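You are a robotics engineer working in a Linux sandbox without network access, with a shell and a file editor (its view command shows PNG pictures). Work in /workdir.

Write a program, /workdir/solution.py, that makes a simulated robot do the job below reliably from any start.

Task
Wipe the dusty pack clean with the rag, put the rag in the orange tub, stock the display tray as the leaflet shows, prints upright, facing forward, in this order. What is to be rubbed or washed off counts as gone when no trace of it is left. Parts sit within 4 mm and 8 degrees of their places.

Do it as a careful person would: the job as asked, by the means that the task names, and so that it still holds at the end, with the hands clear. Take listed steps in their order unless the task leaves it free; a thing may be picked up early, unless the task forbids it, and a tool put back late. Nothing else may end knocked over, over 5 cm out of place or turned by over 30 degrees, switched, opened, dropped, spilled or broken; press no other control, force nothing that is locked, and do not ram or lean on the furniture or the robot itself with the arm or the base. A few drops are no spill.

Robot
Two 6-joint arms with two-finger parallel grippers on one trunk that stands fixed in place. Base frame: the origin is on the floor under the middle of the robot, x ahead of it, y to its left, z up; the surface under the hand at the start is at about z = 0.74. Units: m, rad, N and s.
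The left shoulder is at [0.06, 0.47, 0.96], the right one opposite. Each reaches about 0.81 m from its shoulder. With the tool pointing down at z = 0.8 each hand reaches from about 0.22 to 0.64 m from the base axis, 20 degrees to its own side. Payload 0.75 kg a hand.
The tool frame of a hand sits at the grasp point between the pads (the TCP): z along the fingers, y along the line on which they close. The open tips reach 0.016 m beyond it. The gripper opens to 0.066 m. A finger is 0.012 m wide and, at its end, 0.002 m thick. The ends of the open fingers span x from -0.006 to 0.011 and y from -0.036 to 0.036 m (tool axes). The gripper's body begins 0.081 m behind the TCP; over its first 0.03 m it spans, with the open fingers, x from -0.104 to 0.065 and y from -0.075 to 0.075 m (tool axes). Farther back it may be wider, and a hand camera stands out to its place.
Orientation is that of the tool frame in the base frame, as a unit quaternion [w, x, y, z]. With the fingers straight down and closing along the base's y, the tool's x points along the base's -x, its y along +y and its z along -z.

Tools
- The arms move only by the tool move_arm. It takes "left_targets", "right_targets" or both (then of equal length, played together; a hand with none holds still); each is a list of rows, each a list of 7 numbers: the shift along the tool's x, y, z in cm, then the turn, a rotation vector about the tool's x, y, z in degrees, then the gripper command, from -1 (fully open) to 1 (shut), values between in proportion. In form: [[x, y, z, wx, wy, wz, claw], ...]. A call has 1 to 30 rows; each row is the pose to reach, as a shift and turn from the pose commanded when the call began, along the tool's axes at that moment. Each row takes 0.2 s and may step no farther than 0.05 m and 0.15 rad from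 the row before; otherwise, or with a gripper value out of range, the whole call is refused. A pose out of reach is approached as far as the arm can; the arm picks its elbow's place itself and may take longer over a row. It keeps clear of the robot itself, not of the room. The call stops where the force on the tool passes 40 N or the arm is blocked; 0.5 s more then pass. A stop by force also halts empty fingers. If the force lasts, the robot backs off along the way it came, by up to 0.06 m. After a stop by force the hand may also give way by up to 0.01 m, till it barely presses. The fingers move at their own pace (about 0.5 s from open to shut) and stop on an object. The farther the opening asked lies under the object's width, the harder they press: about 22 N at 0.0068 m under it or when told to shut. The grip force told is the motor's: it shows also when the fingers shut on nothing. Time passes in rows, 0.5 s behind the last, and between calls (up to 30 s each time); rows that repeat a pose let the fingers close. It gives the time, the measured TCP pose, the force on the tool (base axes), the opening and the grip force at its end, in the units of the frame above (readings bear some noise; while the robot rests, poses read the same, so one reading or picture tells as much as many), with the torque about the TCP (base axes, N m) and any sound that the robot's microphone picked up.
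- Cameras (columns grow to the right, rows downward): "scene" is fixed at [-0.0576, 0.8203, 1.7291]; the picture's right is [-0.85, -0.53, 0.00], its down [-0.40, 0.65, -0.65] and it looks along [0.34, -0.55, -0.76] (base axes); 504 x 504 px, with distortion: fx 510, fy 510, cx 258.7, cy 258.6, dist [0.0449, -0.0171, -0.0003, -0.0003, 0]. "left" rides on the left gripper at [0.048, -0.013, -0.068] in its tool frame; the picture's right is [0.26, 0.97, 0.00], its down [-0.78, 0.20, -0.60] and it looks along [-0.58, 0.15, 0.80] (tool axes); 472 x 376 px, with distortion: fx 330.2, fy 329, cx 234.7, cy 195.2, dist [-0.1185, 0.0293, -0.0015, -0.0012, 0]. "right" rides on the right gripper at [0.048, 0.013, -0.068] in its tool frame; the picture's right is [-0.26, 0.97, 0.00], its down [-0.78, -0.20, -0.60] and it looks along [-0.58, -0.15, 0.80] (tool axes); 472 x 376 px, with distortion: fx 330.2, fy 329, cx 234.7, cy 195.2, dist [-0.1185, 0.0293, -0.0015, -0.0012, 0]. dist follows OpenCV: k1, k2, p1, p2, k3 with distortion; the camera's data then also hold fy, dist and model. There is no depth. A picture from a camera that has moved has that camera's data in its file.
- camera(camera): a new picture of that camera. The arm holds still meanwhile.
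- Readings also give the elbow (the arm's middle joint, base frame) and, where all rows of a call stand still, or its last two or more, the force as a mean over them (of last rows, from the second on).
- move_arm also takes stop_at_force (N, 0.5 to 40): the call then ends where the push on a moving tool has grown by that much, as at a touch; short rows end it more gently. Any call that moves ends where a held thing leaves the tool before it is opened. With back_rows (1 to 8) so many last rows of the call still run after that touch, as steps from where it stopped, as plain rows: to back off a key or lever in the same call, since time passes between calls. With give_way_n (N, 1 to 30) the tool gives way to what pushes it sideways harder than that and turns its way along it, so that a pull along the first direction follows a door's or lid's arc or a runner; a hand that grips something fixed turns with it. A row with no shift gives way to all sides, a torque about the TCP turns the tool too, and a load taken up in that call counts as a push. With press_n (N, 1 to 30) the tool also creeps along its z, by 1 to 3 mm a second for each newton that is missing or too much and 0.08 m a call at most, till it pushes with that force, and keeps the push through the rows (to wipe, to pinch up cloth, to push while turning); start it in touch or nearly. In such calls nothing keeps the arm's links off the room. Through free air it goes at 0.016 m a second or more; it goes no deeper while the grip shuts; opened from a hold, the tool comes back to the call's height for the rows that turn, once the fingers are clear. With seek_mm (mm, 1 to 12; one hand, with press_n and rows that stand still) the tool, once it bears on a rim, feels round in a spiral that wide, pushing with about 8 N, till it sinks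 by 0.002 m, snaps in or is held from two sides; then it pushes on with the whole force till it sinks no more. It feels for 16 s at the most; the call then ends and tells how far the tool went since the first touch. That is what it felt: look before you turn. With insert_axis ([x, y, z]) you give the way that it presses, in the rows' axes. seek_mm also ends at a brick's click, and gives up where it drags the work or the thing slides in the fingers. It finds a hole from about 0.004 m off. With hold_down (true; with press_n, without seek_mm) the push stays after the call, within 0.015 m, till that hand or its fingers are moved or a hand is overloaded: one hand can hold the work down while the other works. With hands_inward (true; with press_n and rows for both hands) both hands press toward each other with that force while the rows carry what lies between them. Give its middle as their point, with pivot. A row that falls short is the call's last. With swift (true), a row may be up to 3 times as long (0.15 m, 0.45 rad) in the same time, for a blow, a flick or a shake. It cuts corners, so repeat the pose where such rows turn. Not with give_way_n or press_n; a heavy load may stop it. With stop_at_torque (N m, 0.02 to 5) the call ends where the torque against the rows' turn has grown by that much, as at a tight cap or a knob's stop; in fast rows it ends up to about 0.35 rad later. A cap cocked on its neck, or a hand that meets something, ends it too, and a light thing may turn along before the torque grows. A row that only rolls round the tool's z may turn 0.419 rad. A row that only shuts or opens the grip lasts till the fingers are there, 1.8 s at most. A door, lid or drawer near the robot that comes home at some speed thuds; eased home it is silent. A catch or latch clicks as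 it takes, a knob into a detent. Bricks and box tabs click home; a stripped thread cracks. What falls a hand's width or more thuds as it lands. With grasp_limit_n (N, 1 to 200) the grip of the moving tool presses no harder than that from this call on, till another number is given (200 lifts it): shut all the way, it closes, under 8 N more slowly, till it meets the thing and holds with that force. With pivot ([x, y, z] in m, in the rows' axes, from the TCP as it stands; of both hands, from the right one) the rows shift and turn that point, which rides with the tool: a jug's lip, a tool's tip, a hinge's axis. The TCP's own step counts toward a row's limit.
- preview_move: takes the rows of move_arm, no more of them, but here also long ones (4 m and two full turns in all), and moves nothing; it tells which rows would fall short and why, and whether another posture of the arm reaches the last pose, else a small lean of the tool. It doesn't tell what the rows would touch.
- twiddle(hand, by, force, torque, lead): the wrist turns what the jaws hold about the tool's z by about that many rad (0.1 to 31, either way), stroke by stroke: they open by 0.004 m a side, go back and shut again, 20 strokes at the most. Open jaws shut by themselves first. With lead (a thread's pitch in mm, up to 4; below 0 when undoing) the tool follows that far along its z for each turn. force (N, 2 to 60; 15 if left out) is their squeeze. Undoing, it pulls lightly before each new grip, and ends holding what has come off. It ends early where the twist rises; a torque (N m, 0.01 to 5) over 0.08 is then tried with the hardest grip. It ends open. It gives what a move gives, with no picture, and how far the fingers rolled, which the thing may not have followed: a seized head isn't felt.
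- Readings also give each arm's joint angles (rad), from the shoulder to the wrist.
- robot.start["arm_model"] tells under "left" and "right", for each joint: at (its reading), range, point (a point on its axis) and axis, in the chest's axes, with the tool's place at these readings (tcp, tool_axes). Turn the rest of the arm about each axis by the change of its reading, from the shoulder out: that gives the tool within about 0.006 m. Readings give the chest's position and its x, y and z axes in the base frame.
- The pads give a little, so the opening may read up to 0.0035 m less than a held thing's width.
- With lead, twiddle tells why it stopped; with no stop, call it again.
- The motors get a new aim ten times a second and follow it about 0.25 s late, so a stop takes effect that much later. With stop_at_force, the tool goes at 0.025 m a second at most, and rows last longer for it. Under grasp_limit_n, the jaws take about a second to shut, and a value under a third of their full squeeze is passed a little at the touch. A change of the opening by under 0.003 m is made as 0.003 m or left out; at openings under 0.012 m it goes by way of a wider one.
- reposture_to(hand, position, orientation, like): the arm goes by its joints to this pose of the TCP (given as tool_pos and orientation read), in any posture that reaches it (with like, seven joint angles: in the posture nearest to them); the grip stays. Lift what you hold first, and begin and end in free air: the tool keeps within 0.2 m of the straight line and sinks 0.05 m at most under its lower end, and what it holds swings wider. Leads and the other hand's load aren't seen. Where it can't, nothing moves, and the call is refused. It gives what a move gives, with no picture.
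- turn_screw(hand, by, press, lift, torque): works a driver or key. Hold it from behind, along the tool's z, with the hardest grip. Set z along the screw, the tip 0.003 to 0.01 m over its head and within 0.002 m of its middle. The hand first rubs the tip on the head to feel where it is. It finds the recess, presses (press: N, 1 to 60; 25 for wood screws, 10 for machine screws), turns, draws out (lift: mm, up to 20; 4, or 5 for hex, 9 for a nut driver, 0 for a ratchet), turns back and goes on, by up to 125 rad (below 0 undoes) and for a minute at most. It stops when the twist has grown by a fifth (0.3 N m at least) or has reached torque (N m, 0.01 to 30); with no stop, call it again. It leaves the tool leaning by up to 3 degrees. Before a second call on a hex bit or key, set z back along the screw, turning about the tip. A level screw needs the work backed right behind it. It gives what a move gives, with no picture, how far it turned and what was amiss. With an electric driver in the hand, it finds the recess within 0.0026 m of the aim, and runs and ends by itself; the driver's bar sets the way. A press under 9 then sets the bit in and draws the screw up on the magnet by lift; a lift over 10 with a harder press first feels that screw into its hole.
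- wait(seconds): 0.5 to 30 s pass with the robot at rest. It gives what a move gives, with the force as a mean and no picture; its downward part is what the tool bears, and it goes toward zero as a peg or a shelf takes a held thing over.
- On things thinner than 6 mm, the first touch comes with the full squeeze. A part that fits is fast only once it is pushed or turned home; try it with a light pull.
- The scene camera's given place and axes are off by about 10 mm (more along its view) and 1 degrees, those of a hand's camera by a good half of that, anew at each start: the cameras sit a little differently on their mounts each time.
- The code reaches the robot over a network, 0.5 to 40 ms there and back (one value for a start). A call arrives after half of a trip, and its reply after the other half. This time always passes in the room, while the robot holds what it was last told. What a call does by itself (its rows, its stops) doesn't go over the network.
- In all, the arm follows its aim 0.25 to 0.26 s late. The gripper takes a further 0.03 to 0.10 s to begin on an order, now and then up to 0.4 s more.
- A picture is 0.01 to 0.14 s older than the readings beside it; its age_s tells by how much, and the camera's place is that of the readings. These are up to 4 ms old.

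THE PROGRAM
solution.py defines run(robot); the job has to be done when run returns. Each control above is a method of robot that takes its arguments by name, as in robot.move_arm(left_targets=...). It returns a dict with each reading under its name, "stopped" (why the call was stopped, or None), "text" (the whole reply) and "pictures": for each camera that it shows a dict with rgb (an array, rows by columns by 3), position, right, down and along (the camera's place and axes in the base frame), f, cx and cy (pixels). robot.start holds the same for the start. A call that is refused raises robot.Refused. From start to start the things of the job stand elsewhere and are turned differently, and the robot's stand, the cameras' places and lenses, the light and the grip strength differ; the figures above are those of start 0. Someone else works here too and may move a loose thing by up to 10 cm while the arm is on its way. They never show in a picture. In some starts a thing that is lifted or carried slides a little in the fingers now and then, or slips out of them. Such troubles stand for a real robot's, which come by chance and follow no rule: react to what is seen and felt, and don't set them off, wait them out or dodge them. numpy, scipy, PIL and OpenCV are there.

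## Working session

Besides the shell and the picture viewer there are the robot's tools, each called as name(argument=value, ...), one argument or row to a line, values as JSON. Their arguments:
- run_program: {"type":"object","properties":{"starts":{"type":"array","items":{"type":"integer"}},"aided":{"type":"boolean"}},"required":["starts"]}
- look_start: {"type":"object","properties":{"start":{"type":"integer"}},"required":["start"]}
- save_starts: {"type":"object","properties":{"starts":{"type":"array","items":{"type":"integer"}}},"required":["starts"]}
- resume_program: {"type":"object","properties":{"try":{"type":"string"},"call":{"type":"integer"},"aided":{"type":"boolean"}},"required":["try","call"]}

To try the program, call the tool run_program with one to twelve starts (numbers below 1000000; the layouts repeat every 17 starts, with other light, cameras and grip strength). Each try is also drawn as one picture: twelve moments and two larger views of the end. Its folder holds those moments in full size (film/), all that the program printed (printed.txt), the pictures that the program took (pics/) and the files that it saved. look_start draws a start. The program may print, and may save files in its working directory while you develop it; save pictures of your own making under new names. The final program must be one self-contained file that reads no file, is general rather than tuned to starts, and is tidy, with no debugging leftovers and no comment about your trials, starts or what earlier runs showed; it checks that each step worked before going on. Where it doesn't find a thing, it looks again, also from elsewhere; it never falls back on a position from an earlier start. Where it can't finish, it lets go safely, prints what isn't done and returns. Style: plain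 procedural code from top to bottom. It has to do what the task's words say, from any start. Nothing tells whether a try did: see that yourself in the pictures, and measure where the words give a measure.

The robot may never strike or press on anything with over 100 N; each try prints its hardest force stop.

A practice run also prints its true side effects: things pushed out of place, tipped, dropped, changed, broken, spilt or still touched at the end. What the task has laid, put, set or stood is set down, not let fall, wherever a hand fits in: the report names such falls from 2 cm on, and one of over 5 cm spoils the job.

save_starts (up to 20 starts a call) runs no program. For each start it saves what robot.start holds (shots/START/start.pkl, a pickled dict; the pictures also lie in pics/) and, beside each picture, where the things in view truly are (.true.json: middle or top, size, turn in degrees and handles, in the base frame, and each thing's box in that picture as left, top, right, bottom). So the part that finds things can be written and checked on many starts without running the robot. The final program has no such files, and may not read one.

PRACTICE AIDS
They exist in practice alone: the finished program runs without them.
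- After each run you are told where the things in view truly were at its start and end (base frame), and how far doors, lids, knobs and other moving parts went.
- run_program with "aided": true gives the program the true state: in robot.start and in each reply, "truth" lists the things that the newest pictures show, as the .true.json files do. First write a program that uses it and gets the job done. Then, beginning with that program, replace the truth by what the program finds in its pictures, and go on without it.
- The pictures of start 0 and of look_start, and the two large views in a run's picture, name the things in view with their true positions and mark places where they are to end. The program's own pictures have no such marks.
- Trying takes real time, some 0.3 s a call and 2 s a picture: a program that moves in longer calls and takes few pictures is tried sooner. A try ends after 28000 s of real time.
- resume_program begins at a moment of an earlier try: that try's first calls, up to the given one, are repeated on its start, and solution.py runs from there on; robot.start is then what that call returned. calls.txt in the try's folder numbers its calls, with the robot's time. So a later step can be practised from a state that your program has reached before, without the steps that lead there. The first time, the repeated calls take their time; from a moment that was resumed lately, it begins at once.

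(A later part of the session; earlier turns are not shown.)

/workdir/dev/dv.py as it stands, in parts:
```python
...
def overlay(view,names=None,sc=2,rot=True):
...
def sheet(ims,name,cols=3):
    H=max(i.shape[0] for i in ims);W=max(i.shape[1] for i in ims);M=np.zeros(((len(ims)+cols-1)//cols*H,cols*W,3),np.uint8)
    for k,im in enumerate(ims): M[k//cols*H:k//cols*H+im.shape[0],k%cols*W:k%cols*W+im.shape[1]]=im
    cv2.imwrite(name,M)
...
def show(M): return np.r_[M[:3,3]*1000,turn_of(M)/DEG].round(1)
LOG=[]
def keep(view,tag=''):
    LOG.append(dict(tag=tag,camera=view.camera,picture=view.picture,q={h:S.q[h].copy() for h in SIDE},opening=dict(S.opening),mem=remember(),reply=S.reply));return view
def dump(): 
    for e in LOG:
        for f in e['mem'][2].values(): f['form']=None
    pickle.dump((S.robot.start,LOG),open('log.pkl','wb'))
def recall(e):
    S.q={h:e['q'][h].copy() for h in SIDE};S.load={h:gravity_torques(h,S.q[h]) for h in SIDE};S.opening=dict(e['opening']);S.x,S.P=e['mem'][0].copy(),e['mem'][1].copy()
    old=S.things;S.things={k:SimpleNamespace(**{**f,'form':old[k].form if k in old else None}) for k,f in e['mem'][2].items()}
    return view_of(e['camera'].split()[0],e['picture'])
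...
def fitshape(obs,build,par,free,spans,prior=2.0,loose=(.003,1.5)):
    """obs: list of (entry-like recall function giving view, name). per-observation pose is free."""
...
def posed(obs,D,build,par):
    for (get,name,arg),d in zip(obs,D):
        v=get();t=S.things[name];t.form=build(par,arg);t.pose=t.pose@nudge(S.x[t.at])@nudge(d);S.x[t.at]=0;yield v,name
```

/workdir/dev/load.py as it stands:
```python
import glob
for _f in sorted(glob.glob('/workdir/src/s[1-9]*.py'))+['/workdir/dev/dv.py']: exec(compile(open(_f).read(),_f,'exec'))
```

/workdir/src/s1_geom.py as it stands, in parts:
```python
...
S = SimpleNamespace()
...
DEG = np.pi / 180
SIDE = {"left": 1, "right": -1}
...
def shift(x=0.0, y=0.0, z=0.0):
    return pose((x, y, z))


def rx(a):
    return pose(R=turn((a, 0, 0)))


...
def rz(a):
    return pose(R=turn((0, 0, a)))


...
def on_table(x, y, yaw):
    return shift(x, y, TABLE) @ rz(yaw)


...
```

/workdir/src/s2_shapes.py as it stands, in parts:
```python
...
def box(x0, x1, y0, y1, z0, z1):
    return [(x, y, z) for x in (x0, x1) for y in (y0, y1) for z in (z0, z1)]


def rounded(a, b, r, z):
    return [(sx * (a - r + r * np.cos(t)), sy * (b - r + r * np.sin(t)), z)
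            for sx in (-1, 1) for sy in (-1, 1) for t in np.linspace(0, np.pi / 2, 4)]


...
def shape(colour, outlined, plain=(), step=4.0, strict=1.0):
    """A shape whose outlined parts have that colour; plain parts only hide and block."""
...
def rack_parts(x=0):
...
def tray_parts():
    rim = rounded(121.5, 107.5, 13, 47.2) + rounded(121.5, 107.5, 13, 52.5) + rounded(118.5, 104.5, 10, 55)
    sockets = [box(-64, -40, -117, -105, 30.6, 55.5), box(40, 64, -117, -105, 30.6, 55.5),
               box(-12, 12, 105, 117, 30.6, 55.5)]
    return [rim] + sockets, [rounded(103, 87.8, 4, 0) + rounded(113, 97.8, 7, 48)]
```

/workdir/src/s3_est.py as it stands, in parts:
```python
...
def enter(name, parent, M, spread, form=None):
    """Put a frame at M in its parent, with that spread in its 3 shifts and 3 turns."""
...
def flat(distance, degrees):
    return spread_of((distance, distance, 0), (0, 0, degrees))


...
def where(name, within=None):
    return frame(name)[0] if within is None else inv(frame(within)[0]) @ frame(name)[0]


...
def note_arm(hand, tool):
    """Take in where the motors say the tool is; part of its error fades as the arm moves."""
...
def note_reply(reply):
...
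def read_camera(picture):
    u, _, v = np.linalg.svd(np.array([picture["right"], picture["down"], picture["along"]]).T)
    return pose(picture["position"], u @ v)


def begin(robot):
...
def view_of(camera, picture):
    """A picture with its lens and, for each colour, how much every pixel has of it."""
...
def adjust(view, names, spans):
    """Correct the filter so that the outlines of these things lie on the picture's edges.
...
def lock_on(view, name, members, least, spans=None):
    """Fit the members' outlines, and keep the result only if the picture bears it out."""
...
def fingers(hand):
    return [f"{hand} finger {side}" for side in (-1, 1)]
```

View /workdir/tmp/a.png

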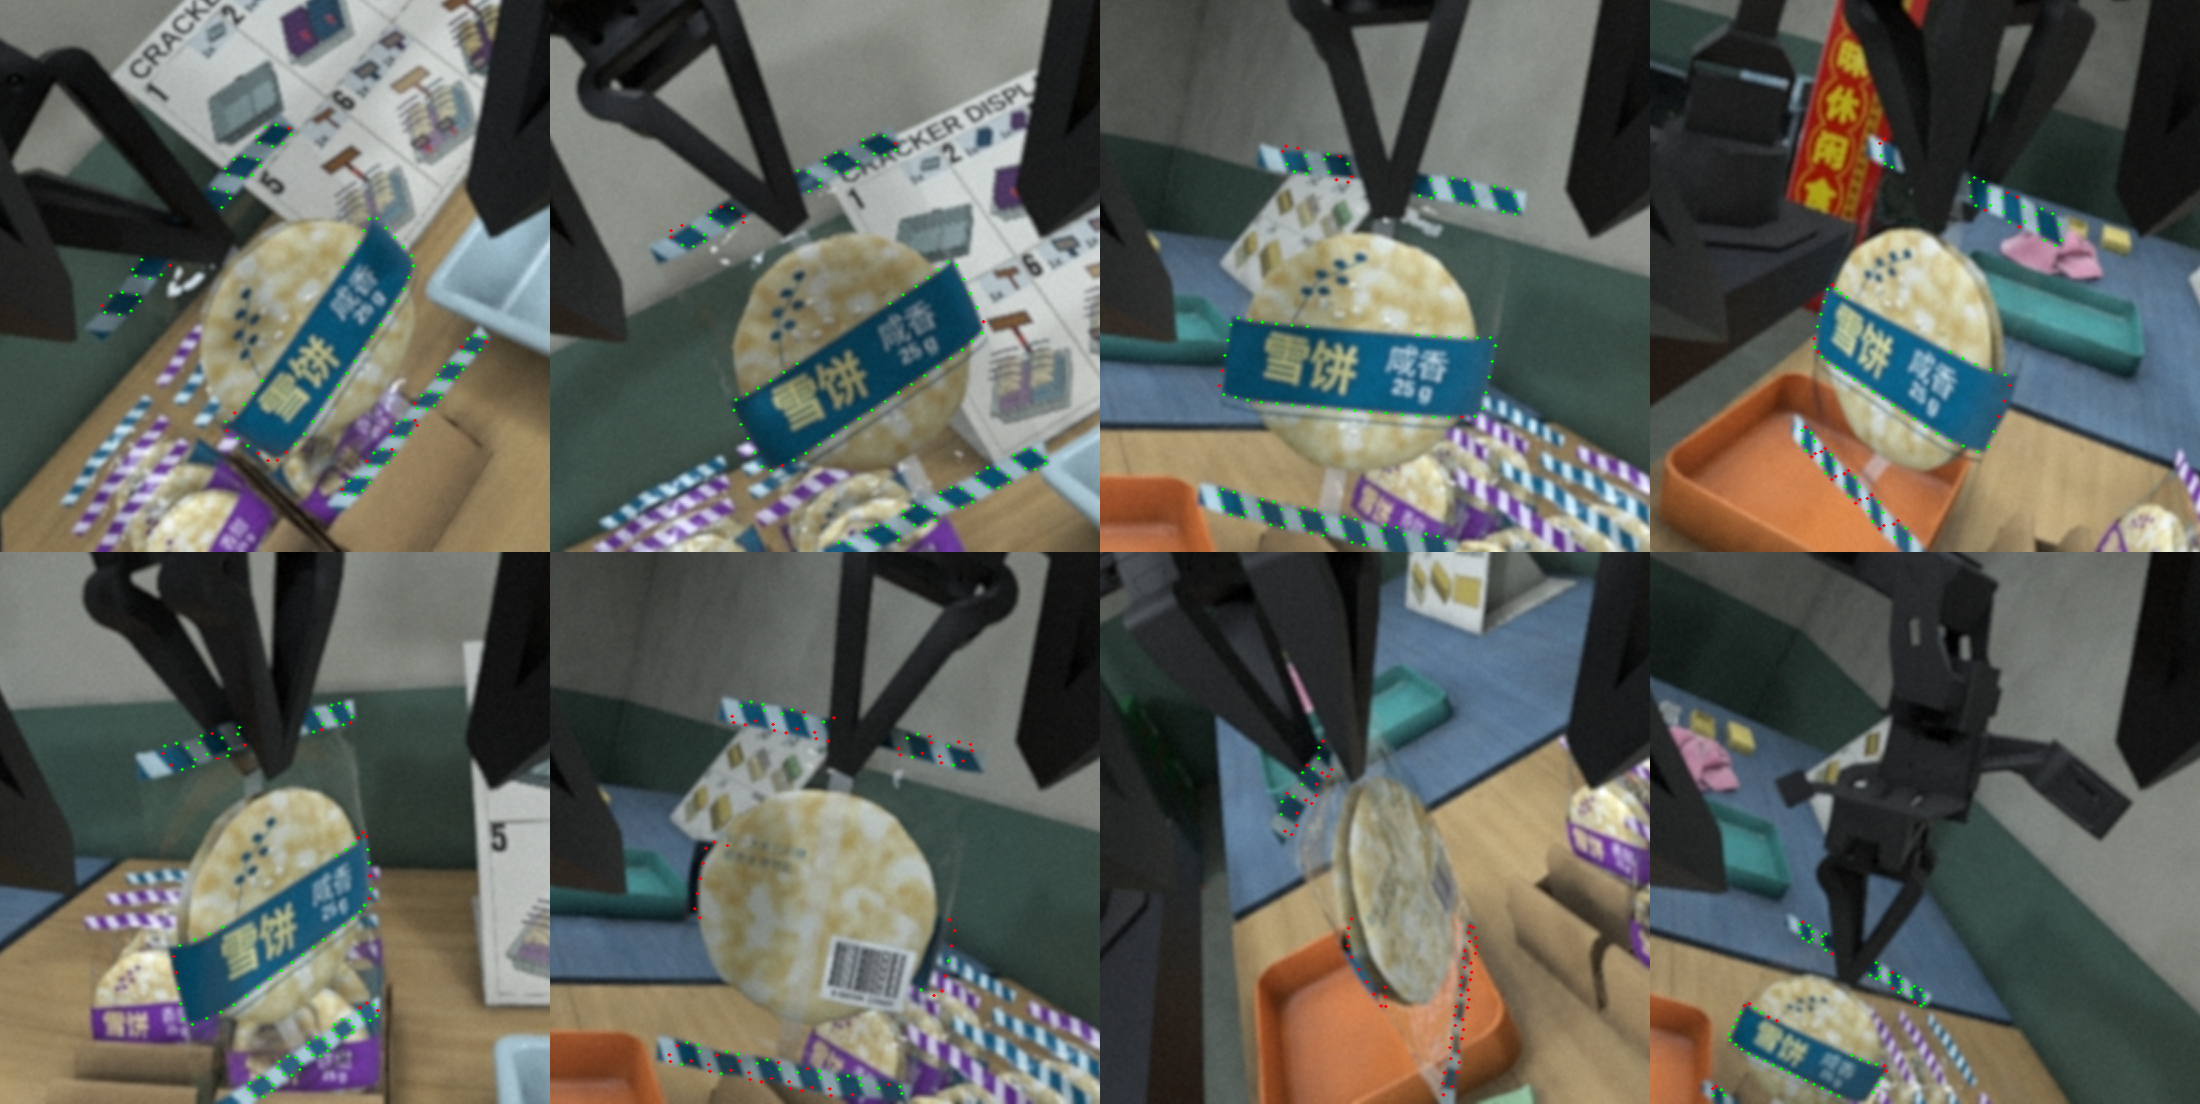

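```bash
cd /workdir; cat > tmp/u8.py <<'E'
exec(open('/workdir/dev/load.py').read())
L=pickle.load(open('runs/004_start1/log.pkl','rb'))
begin(SimpleNamespace(start=L[0][2]))
for h in SIDE: adjust(view_of(h,L[0][2]['pictures'][h]),fingers(h),[40,40,30,20,14,10,6,4,3,3])
enter('tray',None,on_table(.422,-.094,-86*DEG),flat(.0005,.3),shape('grey',*tray_parts()))
enter('blue rack',None,on_table(.466,-.318,86*DEG),flat(.001,.5),shape('blue',rack_parts()))
enter('purple rack',None,on_table(.423,-.511,107*DEG),flat(.001,.5),shape('purple',rack_parts()))
st8,L8=pickle.load(open('runs/008_start1/log.pkl','rb'))
for n,e in enumerate(L[1:],1):
    if e[0]!='camera': note_reply(e[2]);continue
    c=e[1]['camera'];p=e[2]['pictures'][c]
    if c=='scene': continue
    if n==89:
        for k in('left base','left joints','left flex','left camera'):
            a=S.things[k].at;S.x[a]=L8[8]['mem'][0][a]
        S.P[6:36,:]=S.P[:,6:36]=0;S.P[6:36,6:36]=L8[8]['mem'][1][6:36,6:36]
    note_arm(c,read_camera(p)@inv(S.mount[c]));v=view_of(c,p)
    r=[round(lock_on(v,m,[m],50)) for m in('tray','blue rack','purple rack')];keep(v,n)
for e in LOG:
    for f in e['mem'][2].values(): f['form']=None
pickle.dump((L[0][2],LOG),open('runs/004_start1/log2.pkl','wb'));print([(i,e['tag']) for i,e in enumerate(LOG)][26:])
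for k in('tray','blue rack','purple rack'): print(show(where(k)))
E
python tmp/u8.py; cat > tmp/u9.py <<'E'
exec(open('/workdir/dev/load.py').read())
st,L=pickle.load(open('runs/004_start1/log2.pkl','rb'));begin(SimpleNamespace(start=st))
def getter(i,name,M):
    def get():
        v=recall(L[i]);enter(name,None,M,flat(0,0))
        for n,t in S.things.items(): t.known=n==name or 'finger' in n
        return v
    return get
ims=[]
def T_(p,c): return shape(c,[box(-p['w'],p['w'],-p['t'],p['t'],p['z0'],p['z1'])]+([box(-p['s'],p['s'],-p['t'],p['t'],p['zs'],p['z0'])] if c=='red' else []))
par=dict(w=28,t=1.5,z0=25,z1=60)
obs=[(getter(i,'t',shift(.276,y,.755)@rz(-90*DEG)),'t',c) for i in range(26,38) for y,c in((-.261,'purple'),(-.341,'blue'))]
D=fitshape(obs,T_,par,list(par),[10,7,7,5,5,4,3,3,3],loose=(.001,1));print((np.array(D)*[1000,1000,1000,57,57,57]).mean(0))
ims+=[overlay(v,[n],1) for v,n in list(posed(obs,D,T_,par))[::7]]
par=dict(w=65,t=1.5,z0=100,z1=150,s=9,zs=22)
obs=[(getter(i,'t',shift(.279,-.451,.755)@rz(-90*DEG)@rx(-1*DEG)),'t','red') for i in range(30,42)]
D=fitshape(obs,T_,par,list(par),[14,10,7,7,5,5,4,3,3,3],loose=(.001,1.5));print((np.array(D)*[1000,1000,1000,57,57,57]).mean(0))
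ims+=[overlay(v,[n],1) for v,n in list(posed(obs,D,T_,par))[3::2]][:4]
def U(p,c): return shape(c,[rounded(p['a'],p['a'],p['r'],p['h'])+rounded(p['a0'],p['a0'],p['r'],0)])
par=dict(a=82,r=20,h=38,a0=78)
obs=[(getter(i,'t',on_table(.303,.267,-93*DEG)),'t','orange') for i in range(42,51)]
D=fitshape(obs,U,par,list(par),[20,14,10,7,7,7,7,5,5,4,3,3,3],prior=5,loose=(.001,.5));print((np.array(D)*[1000,1000,1000,57,57,57]).mean(0))
ims+=[overlay(v,[n],1) for v,n in list(posed(obs,D,U,par))[::2]][:4]
sheet(ims,'tmp/a.png',4)
E
python tmp/u9.py
```

```text
[(26, 56), (27, 59), (28, 61), (29, 63), (30, 65), (31, 67), (32, 69), (33, 71), (34, 73), (35, 75), (36, 77), (37, 79), (38, 81), (39, 83), (40, 85), (41, 87), (42, 89), (43, 91), (44, 93), (45, 95), (46, 97), (47, 99), (48, 101), (49, 103), (50, 105)]
[422.1 -94.4 740.   -0.   -0.  -86. ]
[ 465.9 -319.3  740.     0.     0.    86.3]
[ 422.6 -512.2  740.     0.     0.   107.7]
med 0.17 750 {'w': 28.15, 't': 0.26, 'z0': 23.72, 'z1': 64.02}
[0.5  0.44 0.03 0.25 0.24 0.27]
med 0.27 743 {'w': 65.39, 't': 0.44, 'z0': 99.76, 'z1': 150.69, 's': 9.41, 'zs': 19.9}
[ 0.16 -1.2  -0.03 -0.4   0.01  0.26]
med 0.12 393 {'a': 79.19, 'r': 17.75, 'h': 36.94, 'a0': 77.5}
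[-0.59 -0.43 -0.03  0.06 -0.04 -0.05]
```

View /workdir/tmp/a.png

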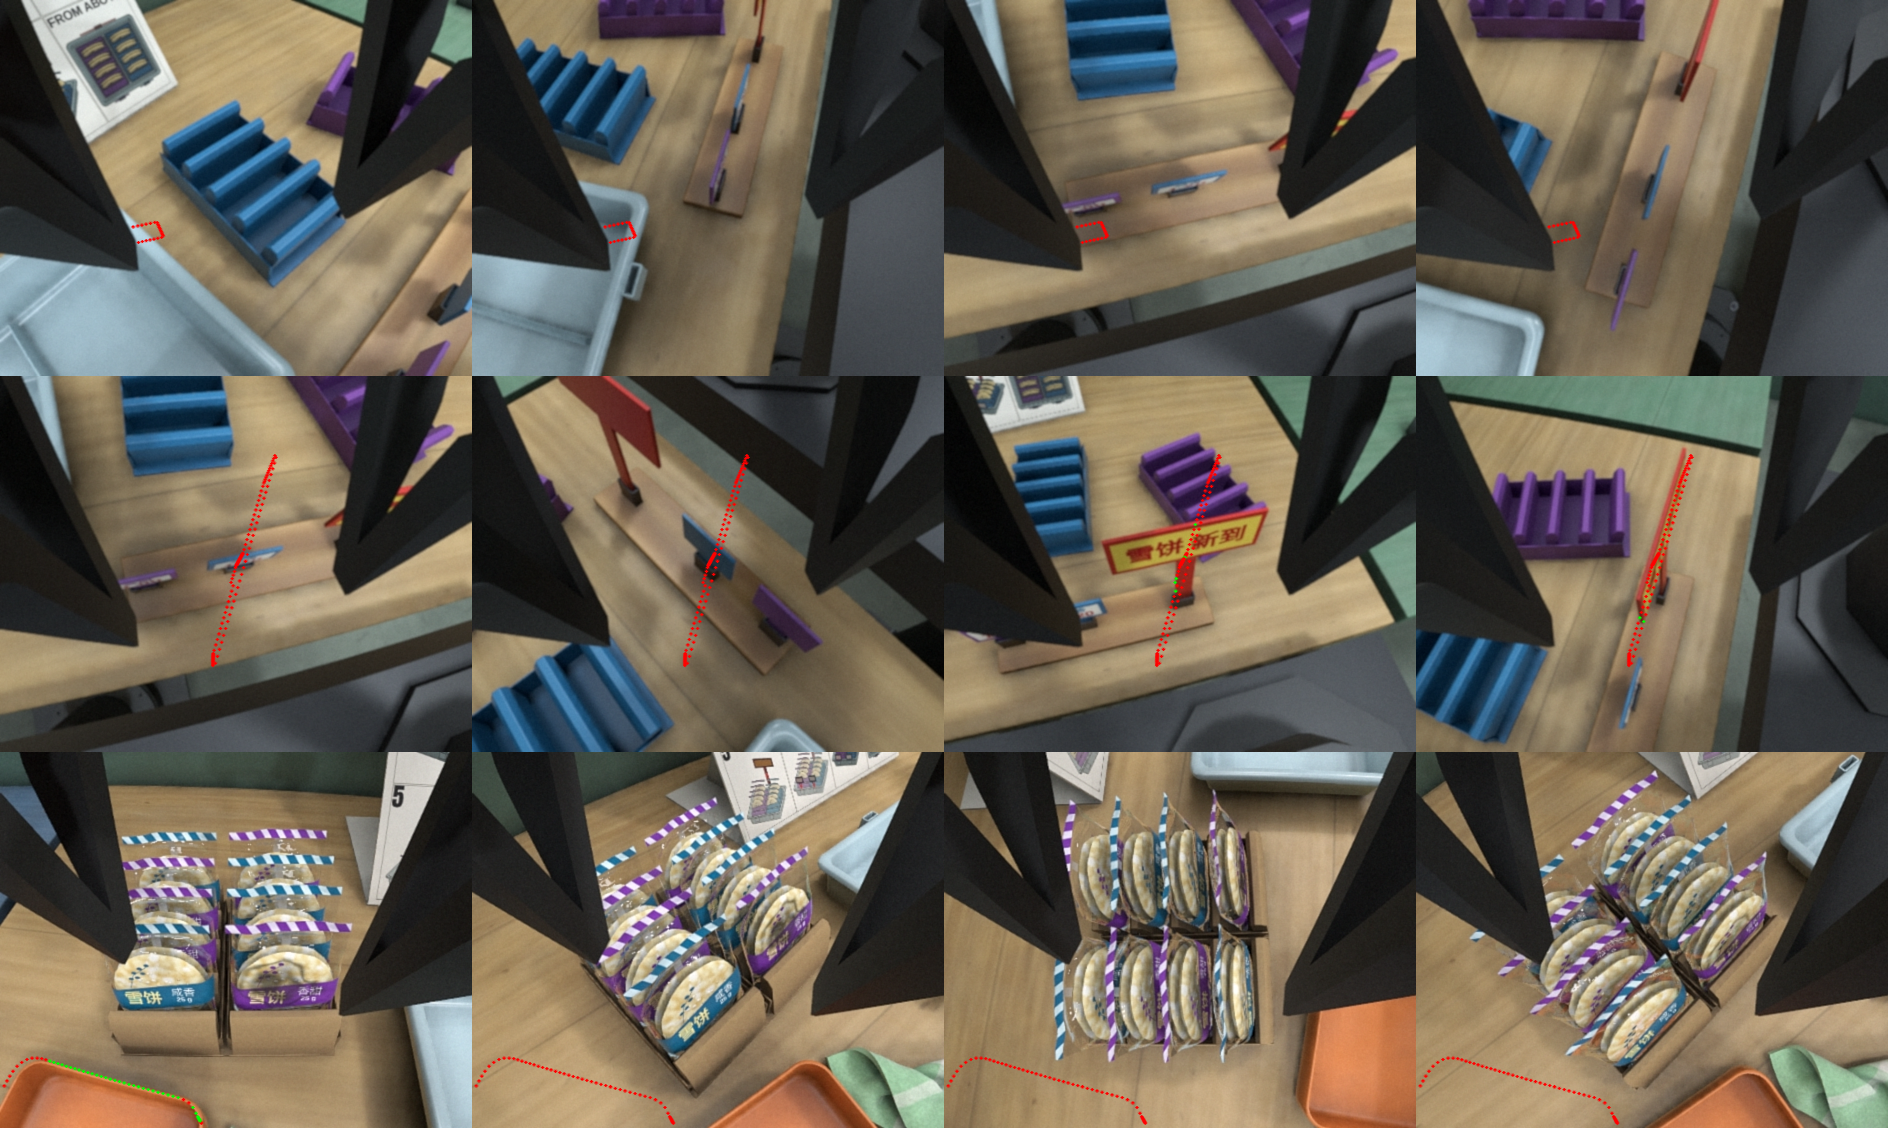

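```bash
cd /workdir; ls; wc -l src/* dev/* tmp/*.py
```

```text
dev
mk.sh
mont.py
pics
runs
shots
solution.py
src
start0
tmp
  172 src/s1_geom.py
   65 src/s2_shapes.py
  367 src/s3_est.py
  248 src/s4_motion.py
   53 dev/base.py
   60 dev/bundle.py
   63 dev/dv.py
   25 dev/e1.py
   26 dev/e2.py
   17 dev/e3.py
   38 dev/expl.py
   74 dev/fit0.py
    9 dev/layouts.py
    2 dev/load.py
   33 tmp/e4.py
   40 tmp/e5.py
   18 tmp/e6.py
   14 tmp/kin.py
   21 tmp/pre.py
    7 tmp/sh.py
   15 tmp/t1.py
   15 tmp/t2.py
   15 tmp/t3.py
   34 tmp/t4.py
   24 tmp/t5.py
   48 tmp/t6.py
   24 tmp/t7.py
   23 tmp/u1.py
   26 tmp/u2.py
   11 tmp/u3.py
   23 tmp/u4.py
   12 tmp/u5.py
   17 tmp/u6.py
   24 tmp/u7.py
   22 tmp/u8.py
   24 tmp/u9.py
 1709 total
```

```bash
cd /workdir; cat src/s1_geom.py src/s2_shapes.py
```

```text
"""Wipe the dusty pack, put the rag in the tub and stock the display tray.

The left arm wipes and takes the packs out of their carton. The right arm sets the
racks, takes each pack over in mid-air, and plugs in the sign and the tickets.
One Kalman filter holds the errors of both arms and of the cameras together with the
poses of all things; every picture corrects it by the outlines and prints it shows.

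A thing's own frame has x to its right, y to its back and z up. Units: m, rad, N, s.
"""
from types import SimpleNamespace

import cv2
import numpy as np
from numpy.linalg import inv, norm
from scipy.spatial import ConvexHull
from scipy.spatial.distance import cdist

S = SimpleNamespace()
TABLE = 0.74
DEG = np.pi / 180
SIDE = {"left": 1, "right": -1}
OTHER = {"left": "right", "right": "left"}


class Trouble(Exception):
    """A step did not work."""


# ---------------------------------------------------------------- geometry

def turn(w):
    return cv2.Rodrigues(np.array(w, float))[0]


def turn_of(R):
    return cv2.Rodrigues(np.ascontiguousarray(R[:3, :3]))[0].ravel()


def pose(p=(0, 0, 0), R=None):
    M = np.eye(4)
    M[:3, 3] = p
    if R is not None:
        M[:3, :3] = R[:3, :3]
    return M


def shift(x=0.0, y=0.0, z=0.0):
    return pose((x, y, z))


def rx(a):
    return pose(R=turn((a, 0, 0)))


def ry(a):
    return pose(R=turn((0, a, 0)))


def rz(a):
    return pose(R=turn((0, 0, a)))


def nudge(d):
    return pose(d[:3], turn(d[3:]))


def nudge_of(M):
    return np.r_[M[:3, 3], turn_of(M)]


def apply(M, X):
    return np.asarray(X, float) @ M[:3, :3].T + M[:3, 3]


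def adjoint(M):
    R, (x, y, z) = M[:3, :3], M[:3, 3]
    A = np.zeros((6, 6))
    A[:3, :3] = A[3:, 3:] = R
    A[:3, 3:] = np.array([[0, -z, y], [z, 0, -x], [-y, x, 0]]) @ R
    return A


def wrap(a):
    return (a + np.pi) % (2 * np.pi) - np.pi


def unit(v):
    return v / (norm(v, axis=-1, keepdims=True) + 1e-12)


def ramp(v, low, high):
    return np.clip((v - low) / (high - low), 0, 1).astype(np.float32)


def on_table(x, y, yaw):
    return shift(x, y, TABLE) @ rz(yaw)


def yaw_of(M):
    return np.arctan2(M[1, 0], M[0, 0])


def between(A, B, share):
    """The pose that share of the way from A to B."""
    return A @ nudge(share * nudge_of(inv(A) @ B))


def from_quaternion(q):
    v = np.array(q[1:], float)
    return turn(unit(v) * 2 * np.arctan2(norm(v), q[0]))


def to_quaternion(M):
    R = M[:3, :3]
    skew = np.array([R[2, 1] - R[1, 2], R[0, 2] - R[2, 0], R[1, 0] - R[0, 1]])
    K = np.block([[np.trace(R), skew], [skew[:, None], R + R.T - np.trace(R) * np.eye(3)]])
    return np.linalg.eigh(K)[1][:, -1].tolist()


# ---------------------------------------------------------------- the arms' kinematics

SHOULDER = {hand: np.array([0.06, 0.47 * side, 0.96]) for hand, side in SIDE.items()}
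UPPER_ARM, FOREARM, HAND = np.array([0.0595, 0, 0.3]), 0.3, 0.1998
LOWEST = np.array([-3.05, -1.81, 0.035, -3.05, -1.83, -3.05])
HIGHEST = np.array([3.05, 1.22, 3.1, 3.05, 2.19, 3.05])
DOWN = np.diag([-1.0, 1, -1, 1])


def chain(hand, q):
    """The tool's pose, and a point on each joint's axis with its direction."""
    links = {2: UPPER_ARM, 4: np.array([0, 0, FOREARM])}
    p, R, points, axes = SHOULDER[hand], np.eye(3), [], []
    for k in range(6):
        if k in links:
            p = p + R @ links[k]
        axis = np.array((0, 0, -SIDE[hand]) if k in (0, 3, 5) else (0, 1, 0), float)
        points.append(p)
        axes.append(R @ axis)
        R = R @ turn(axis * q[k])
    return pose(p + HAND * R[:, 2], R), np.array(points), np.array(axes)


def solve(hand, M, near=None):
    """Joint angles for a tool pose, elbow up; None where the wrist is too far."""
    w = M[:3, 3] - HAND * M[:3, 2] - SHOULDER[hand]
    upper, kink = norm(UPPER_ARM), np.arctan2(UPPER_ARM[0], UPPER_ARM[2])
    c = (w @ w - upper ** 2 - FOREARM ** 2) / (2 * upper * FOREARM)
    if abs(c) > 1:
        return None
    bend, heading, s = np.arccos(c), np.arctan2(w[1], w[0]), -SIDE[hand]
    lift = (np.arctan2(np.hypot(w[0], w[1]), w[2]) - kink
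            - np.arctan2(FOREARM * np.sin(bend), upper + FOREARM * c))
    W = (turn((0, 0, heading)) @ turn((0, lift + bend + kink, 0))).T @ M[:3, :3]
    q = np.array([s * heading, lift, bend + kink, s * np.arctan2(W[1, 2], W[0, 2]),
                  np.arccos(np.clip(W[2, 2], -1, 1)), s * np.arctan2(W[2, 1], -W[2, 0])])
    flipped = np.r_[q[:3], wrap(q[3] + np.pi), -q[4], wrap(q[5] + np.pi)]
    if near is not None and abs(flipped - near).sum() < abs(q - near).sum():
        return flipped
    return q


def gravity_torques(hand, q):
    """What the weight of the links puts on each joint, N m."""
    M, points, axes = chain(hand, q)
    masses = ((0.8, (points[1] + points[2]) / 2, 2), (0.9, (points[2] + points[4]) / 2, 3),
              (0.75, apply(M, (-0.01, 0, -0.125)), 6))
    torques = np.zeros(6)
    for mass, centre, joints in masses:
        d = centre - points[:joints]
        torques[:joints] -= 9.81 * mass * (d[:, 1] * axes[:joints, 0] - d[:, 0] * axes[:joints, 1])
    return torques


# ---------------------------------------------------------------- shapes, as convex parts in mm

def box(x0, x1, y0, y1, z0, z1):
    return [(x, y, z) for x in (x0, x1) for y in (y0, y1) for z in (z0, z1)]


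def rounded(a, b, r, z):
    return [(sx * (a - r + r * np.cos(t)), sy * (b - r + r * np.sin(t)), z)
            for sx in (-1, 1) for sy in (-1, 1) for t in np.linspace(0, np.pi / 2, 4)]


def planes_of(parts):
    planes = [np.unique(ConvexHull(part).equations.round(7), axis=0) for part in parts]
    most = max(len(p) for p in planes)
    return np.array([np.vstack([p] + [p[:1]] * (most - len(p))) for p in planes])


def shape(colour, outlined, plain=(), step=4.0, strict=1.0):
    """A shape whose outlined parts have that colour; plain parts only hide and block."""
    outlined = [np.array(part, float) / 1000 for part in outlined]
    parts = outlined + [np.array(part, float) / 1000 for part in plain]
    samples = []
    for corners in outlined:
        hull = ConvexHull(corners)
        for face, (triangle, neighbours) in enumerate(zip(hull.simplices, hull.neighbors)):
            for k, other in enumerate(neighbours):
                n1, n2 = hull.equations[face, :3], hull.equations[other, :3]
                a, b = corners[triangle[k - 1]], corners[triangle[k - 2]]
                count = round(norm(b - a) * 1000 / step)
                if other > face and n1 @ n2 < 0.9999:
                    samples += [(a + (b - a) * (i + 0.5) / count, unit(b - a), n1, n2)
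                                for i in range(count)]
    points, along, face1, face2 = np.array(samples).transpose(1, 0, 2)
    corners = np.vstack(parts)
    middle = (corners.min(0) + corners.max(0)) / 2
    return SimpleNamespace(colour=colour, outlined=outlined, parts=parts, planes=planes_of(parts),
                           points=points, along=along, face1=face1, face2=face2,
                           middle=middle, radius=norm(corners - middle, axis=1).max(),
                           sought=outlined, sought_colour=colour, strict=strict,
                           skin=np.vstack([corners, points[::3]]))


def finger_parts(side):
    def section(z):
        t = (16 - z) / 46
        return [(x, side * y, z) for x in (-1.5 - 16 * t, 8.6 + 9.3 * t) for y in (4.3 * t, 1.6 + 20 * t)]
    return [section(16) + section(-24)], [section(-24) + section(-62)]


def rack_parts(x=0):
    parts = [box(x - 48, x + 48, -85.5, 85.5, 0, 2), box(x - 48, x - 46.5, -79, 79, 0, 33),
             box(x + 46.5, x + 48, -79, 79, 0, 33)]
    profile = ((-7, 0), (7, 0), (5.6, 47), (19.6, 47), (10.6, 54.3), (16.8, 54.3))
    for fin in range(5):
        parts.append([(x + dx, 36 * fin - 81.4 + y, z) for dx in (-44.3, 44.3) for y, z in profile])
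    return parts


def tray_parts():
    rim = rounded(121.5, 107.5, 13, 47.2) + rounded(121.5, 107.5, 13, 52.5) + rounded(118.5, 104.5, 10, 55)
    sockets = [box(-64, -40, -117, -105, 30.6, 55.5), box(40, 64, -117, -105, 30.6, 55.5),
               box(-12, 12, 105, 117, 30.6, 55.5)]
    return [rim] + sockets, [rounded(103, 87.8, 4, 0) + rounded(113, 97.8, 7, 48)]
```

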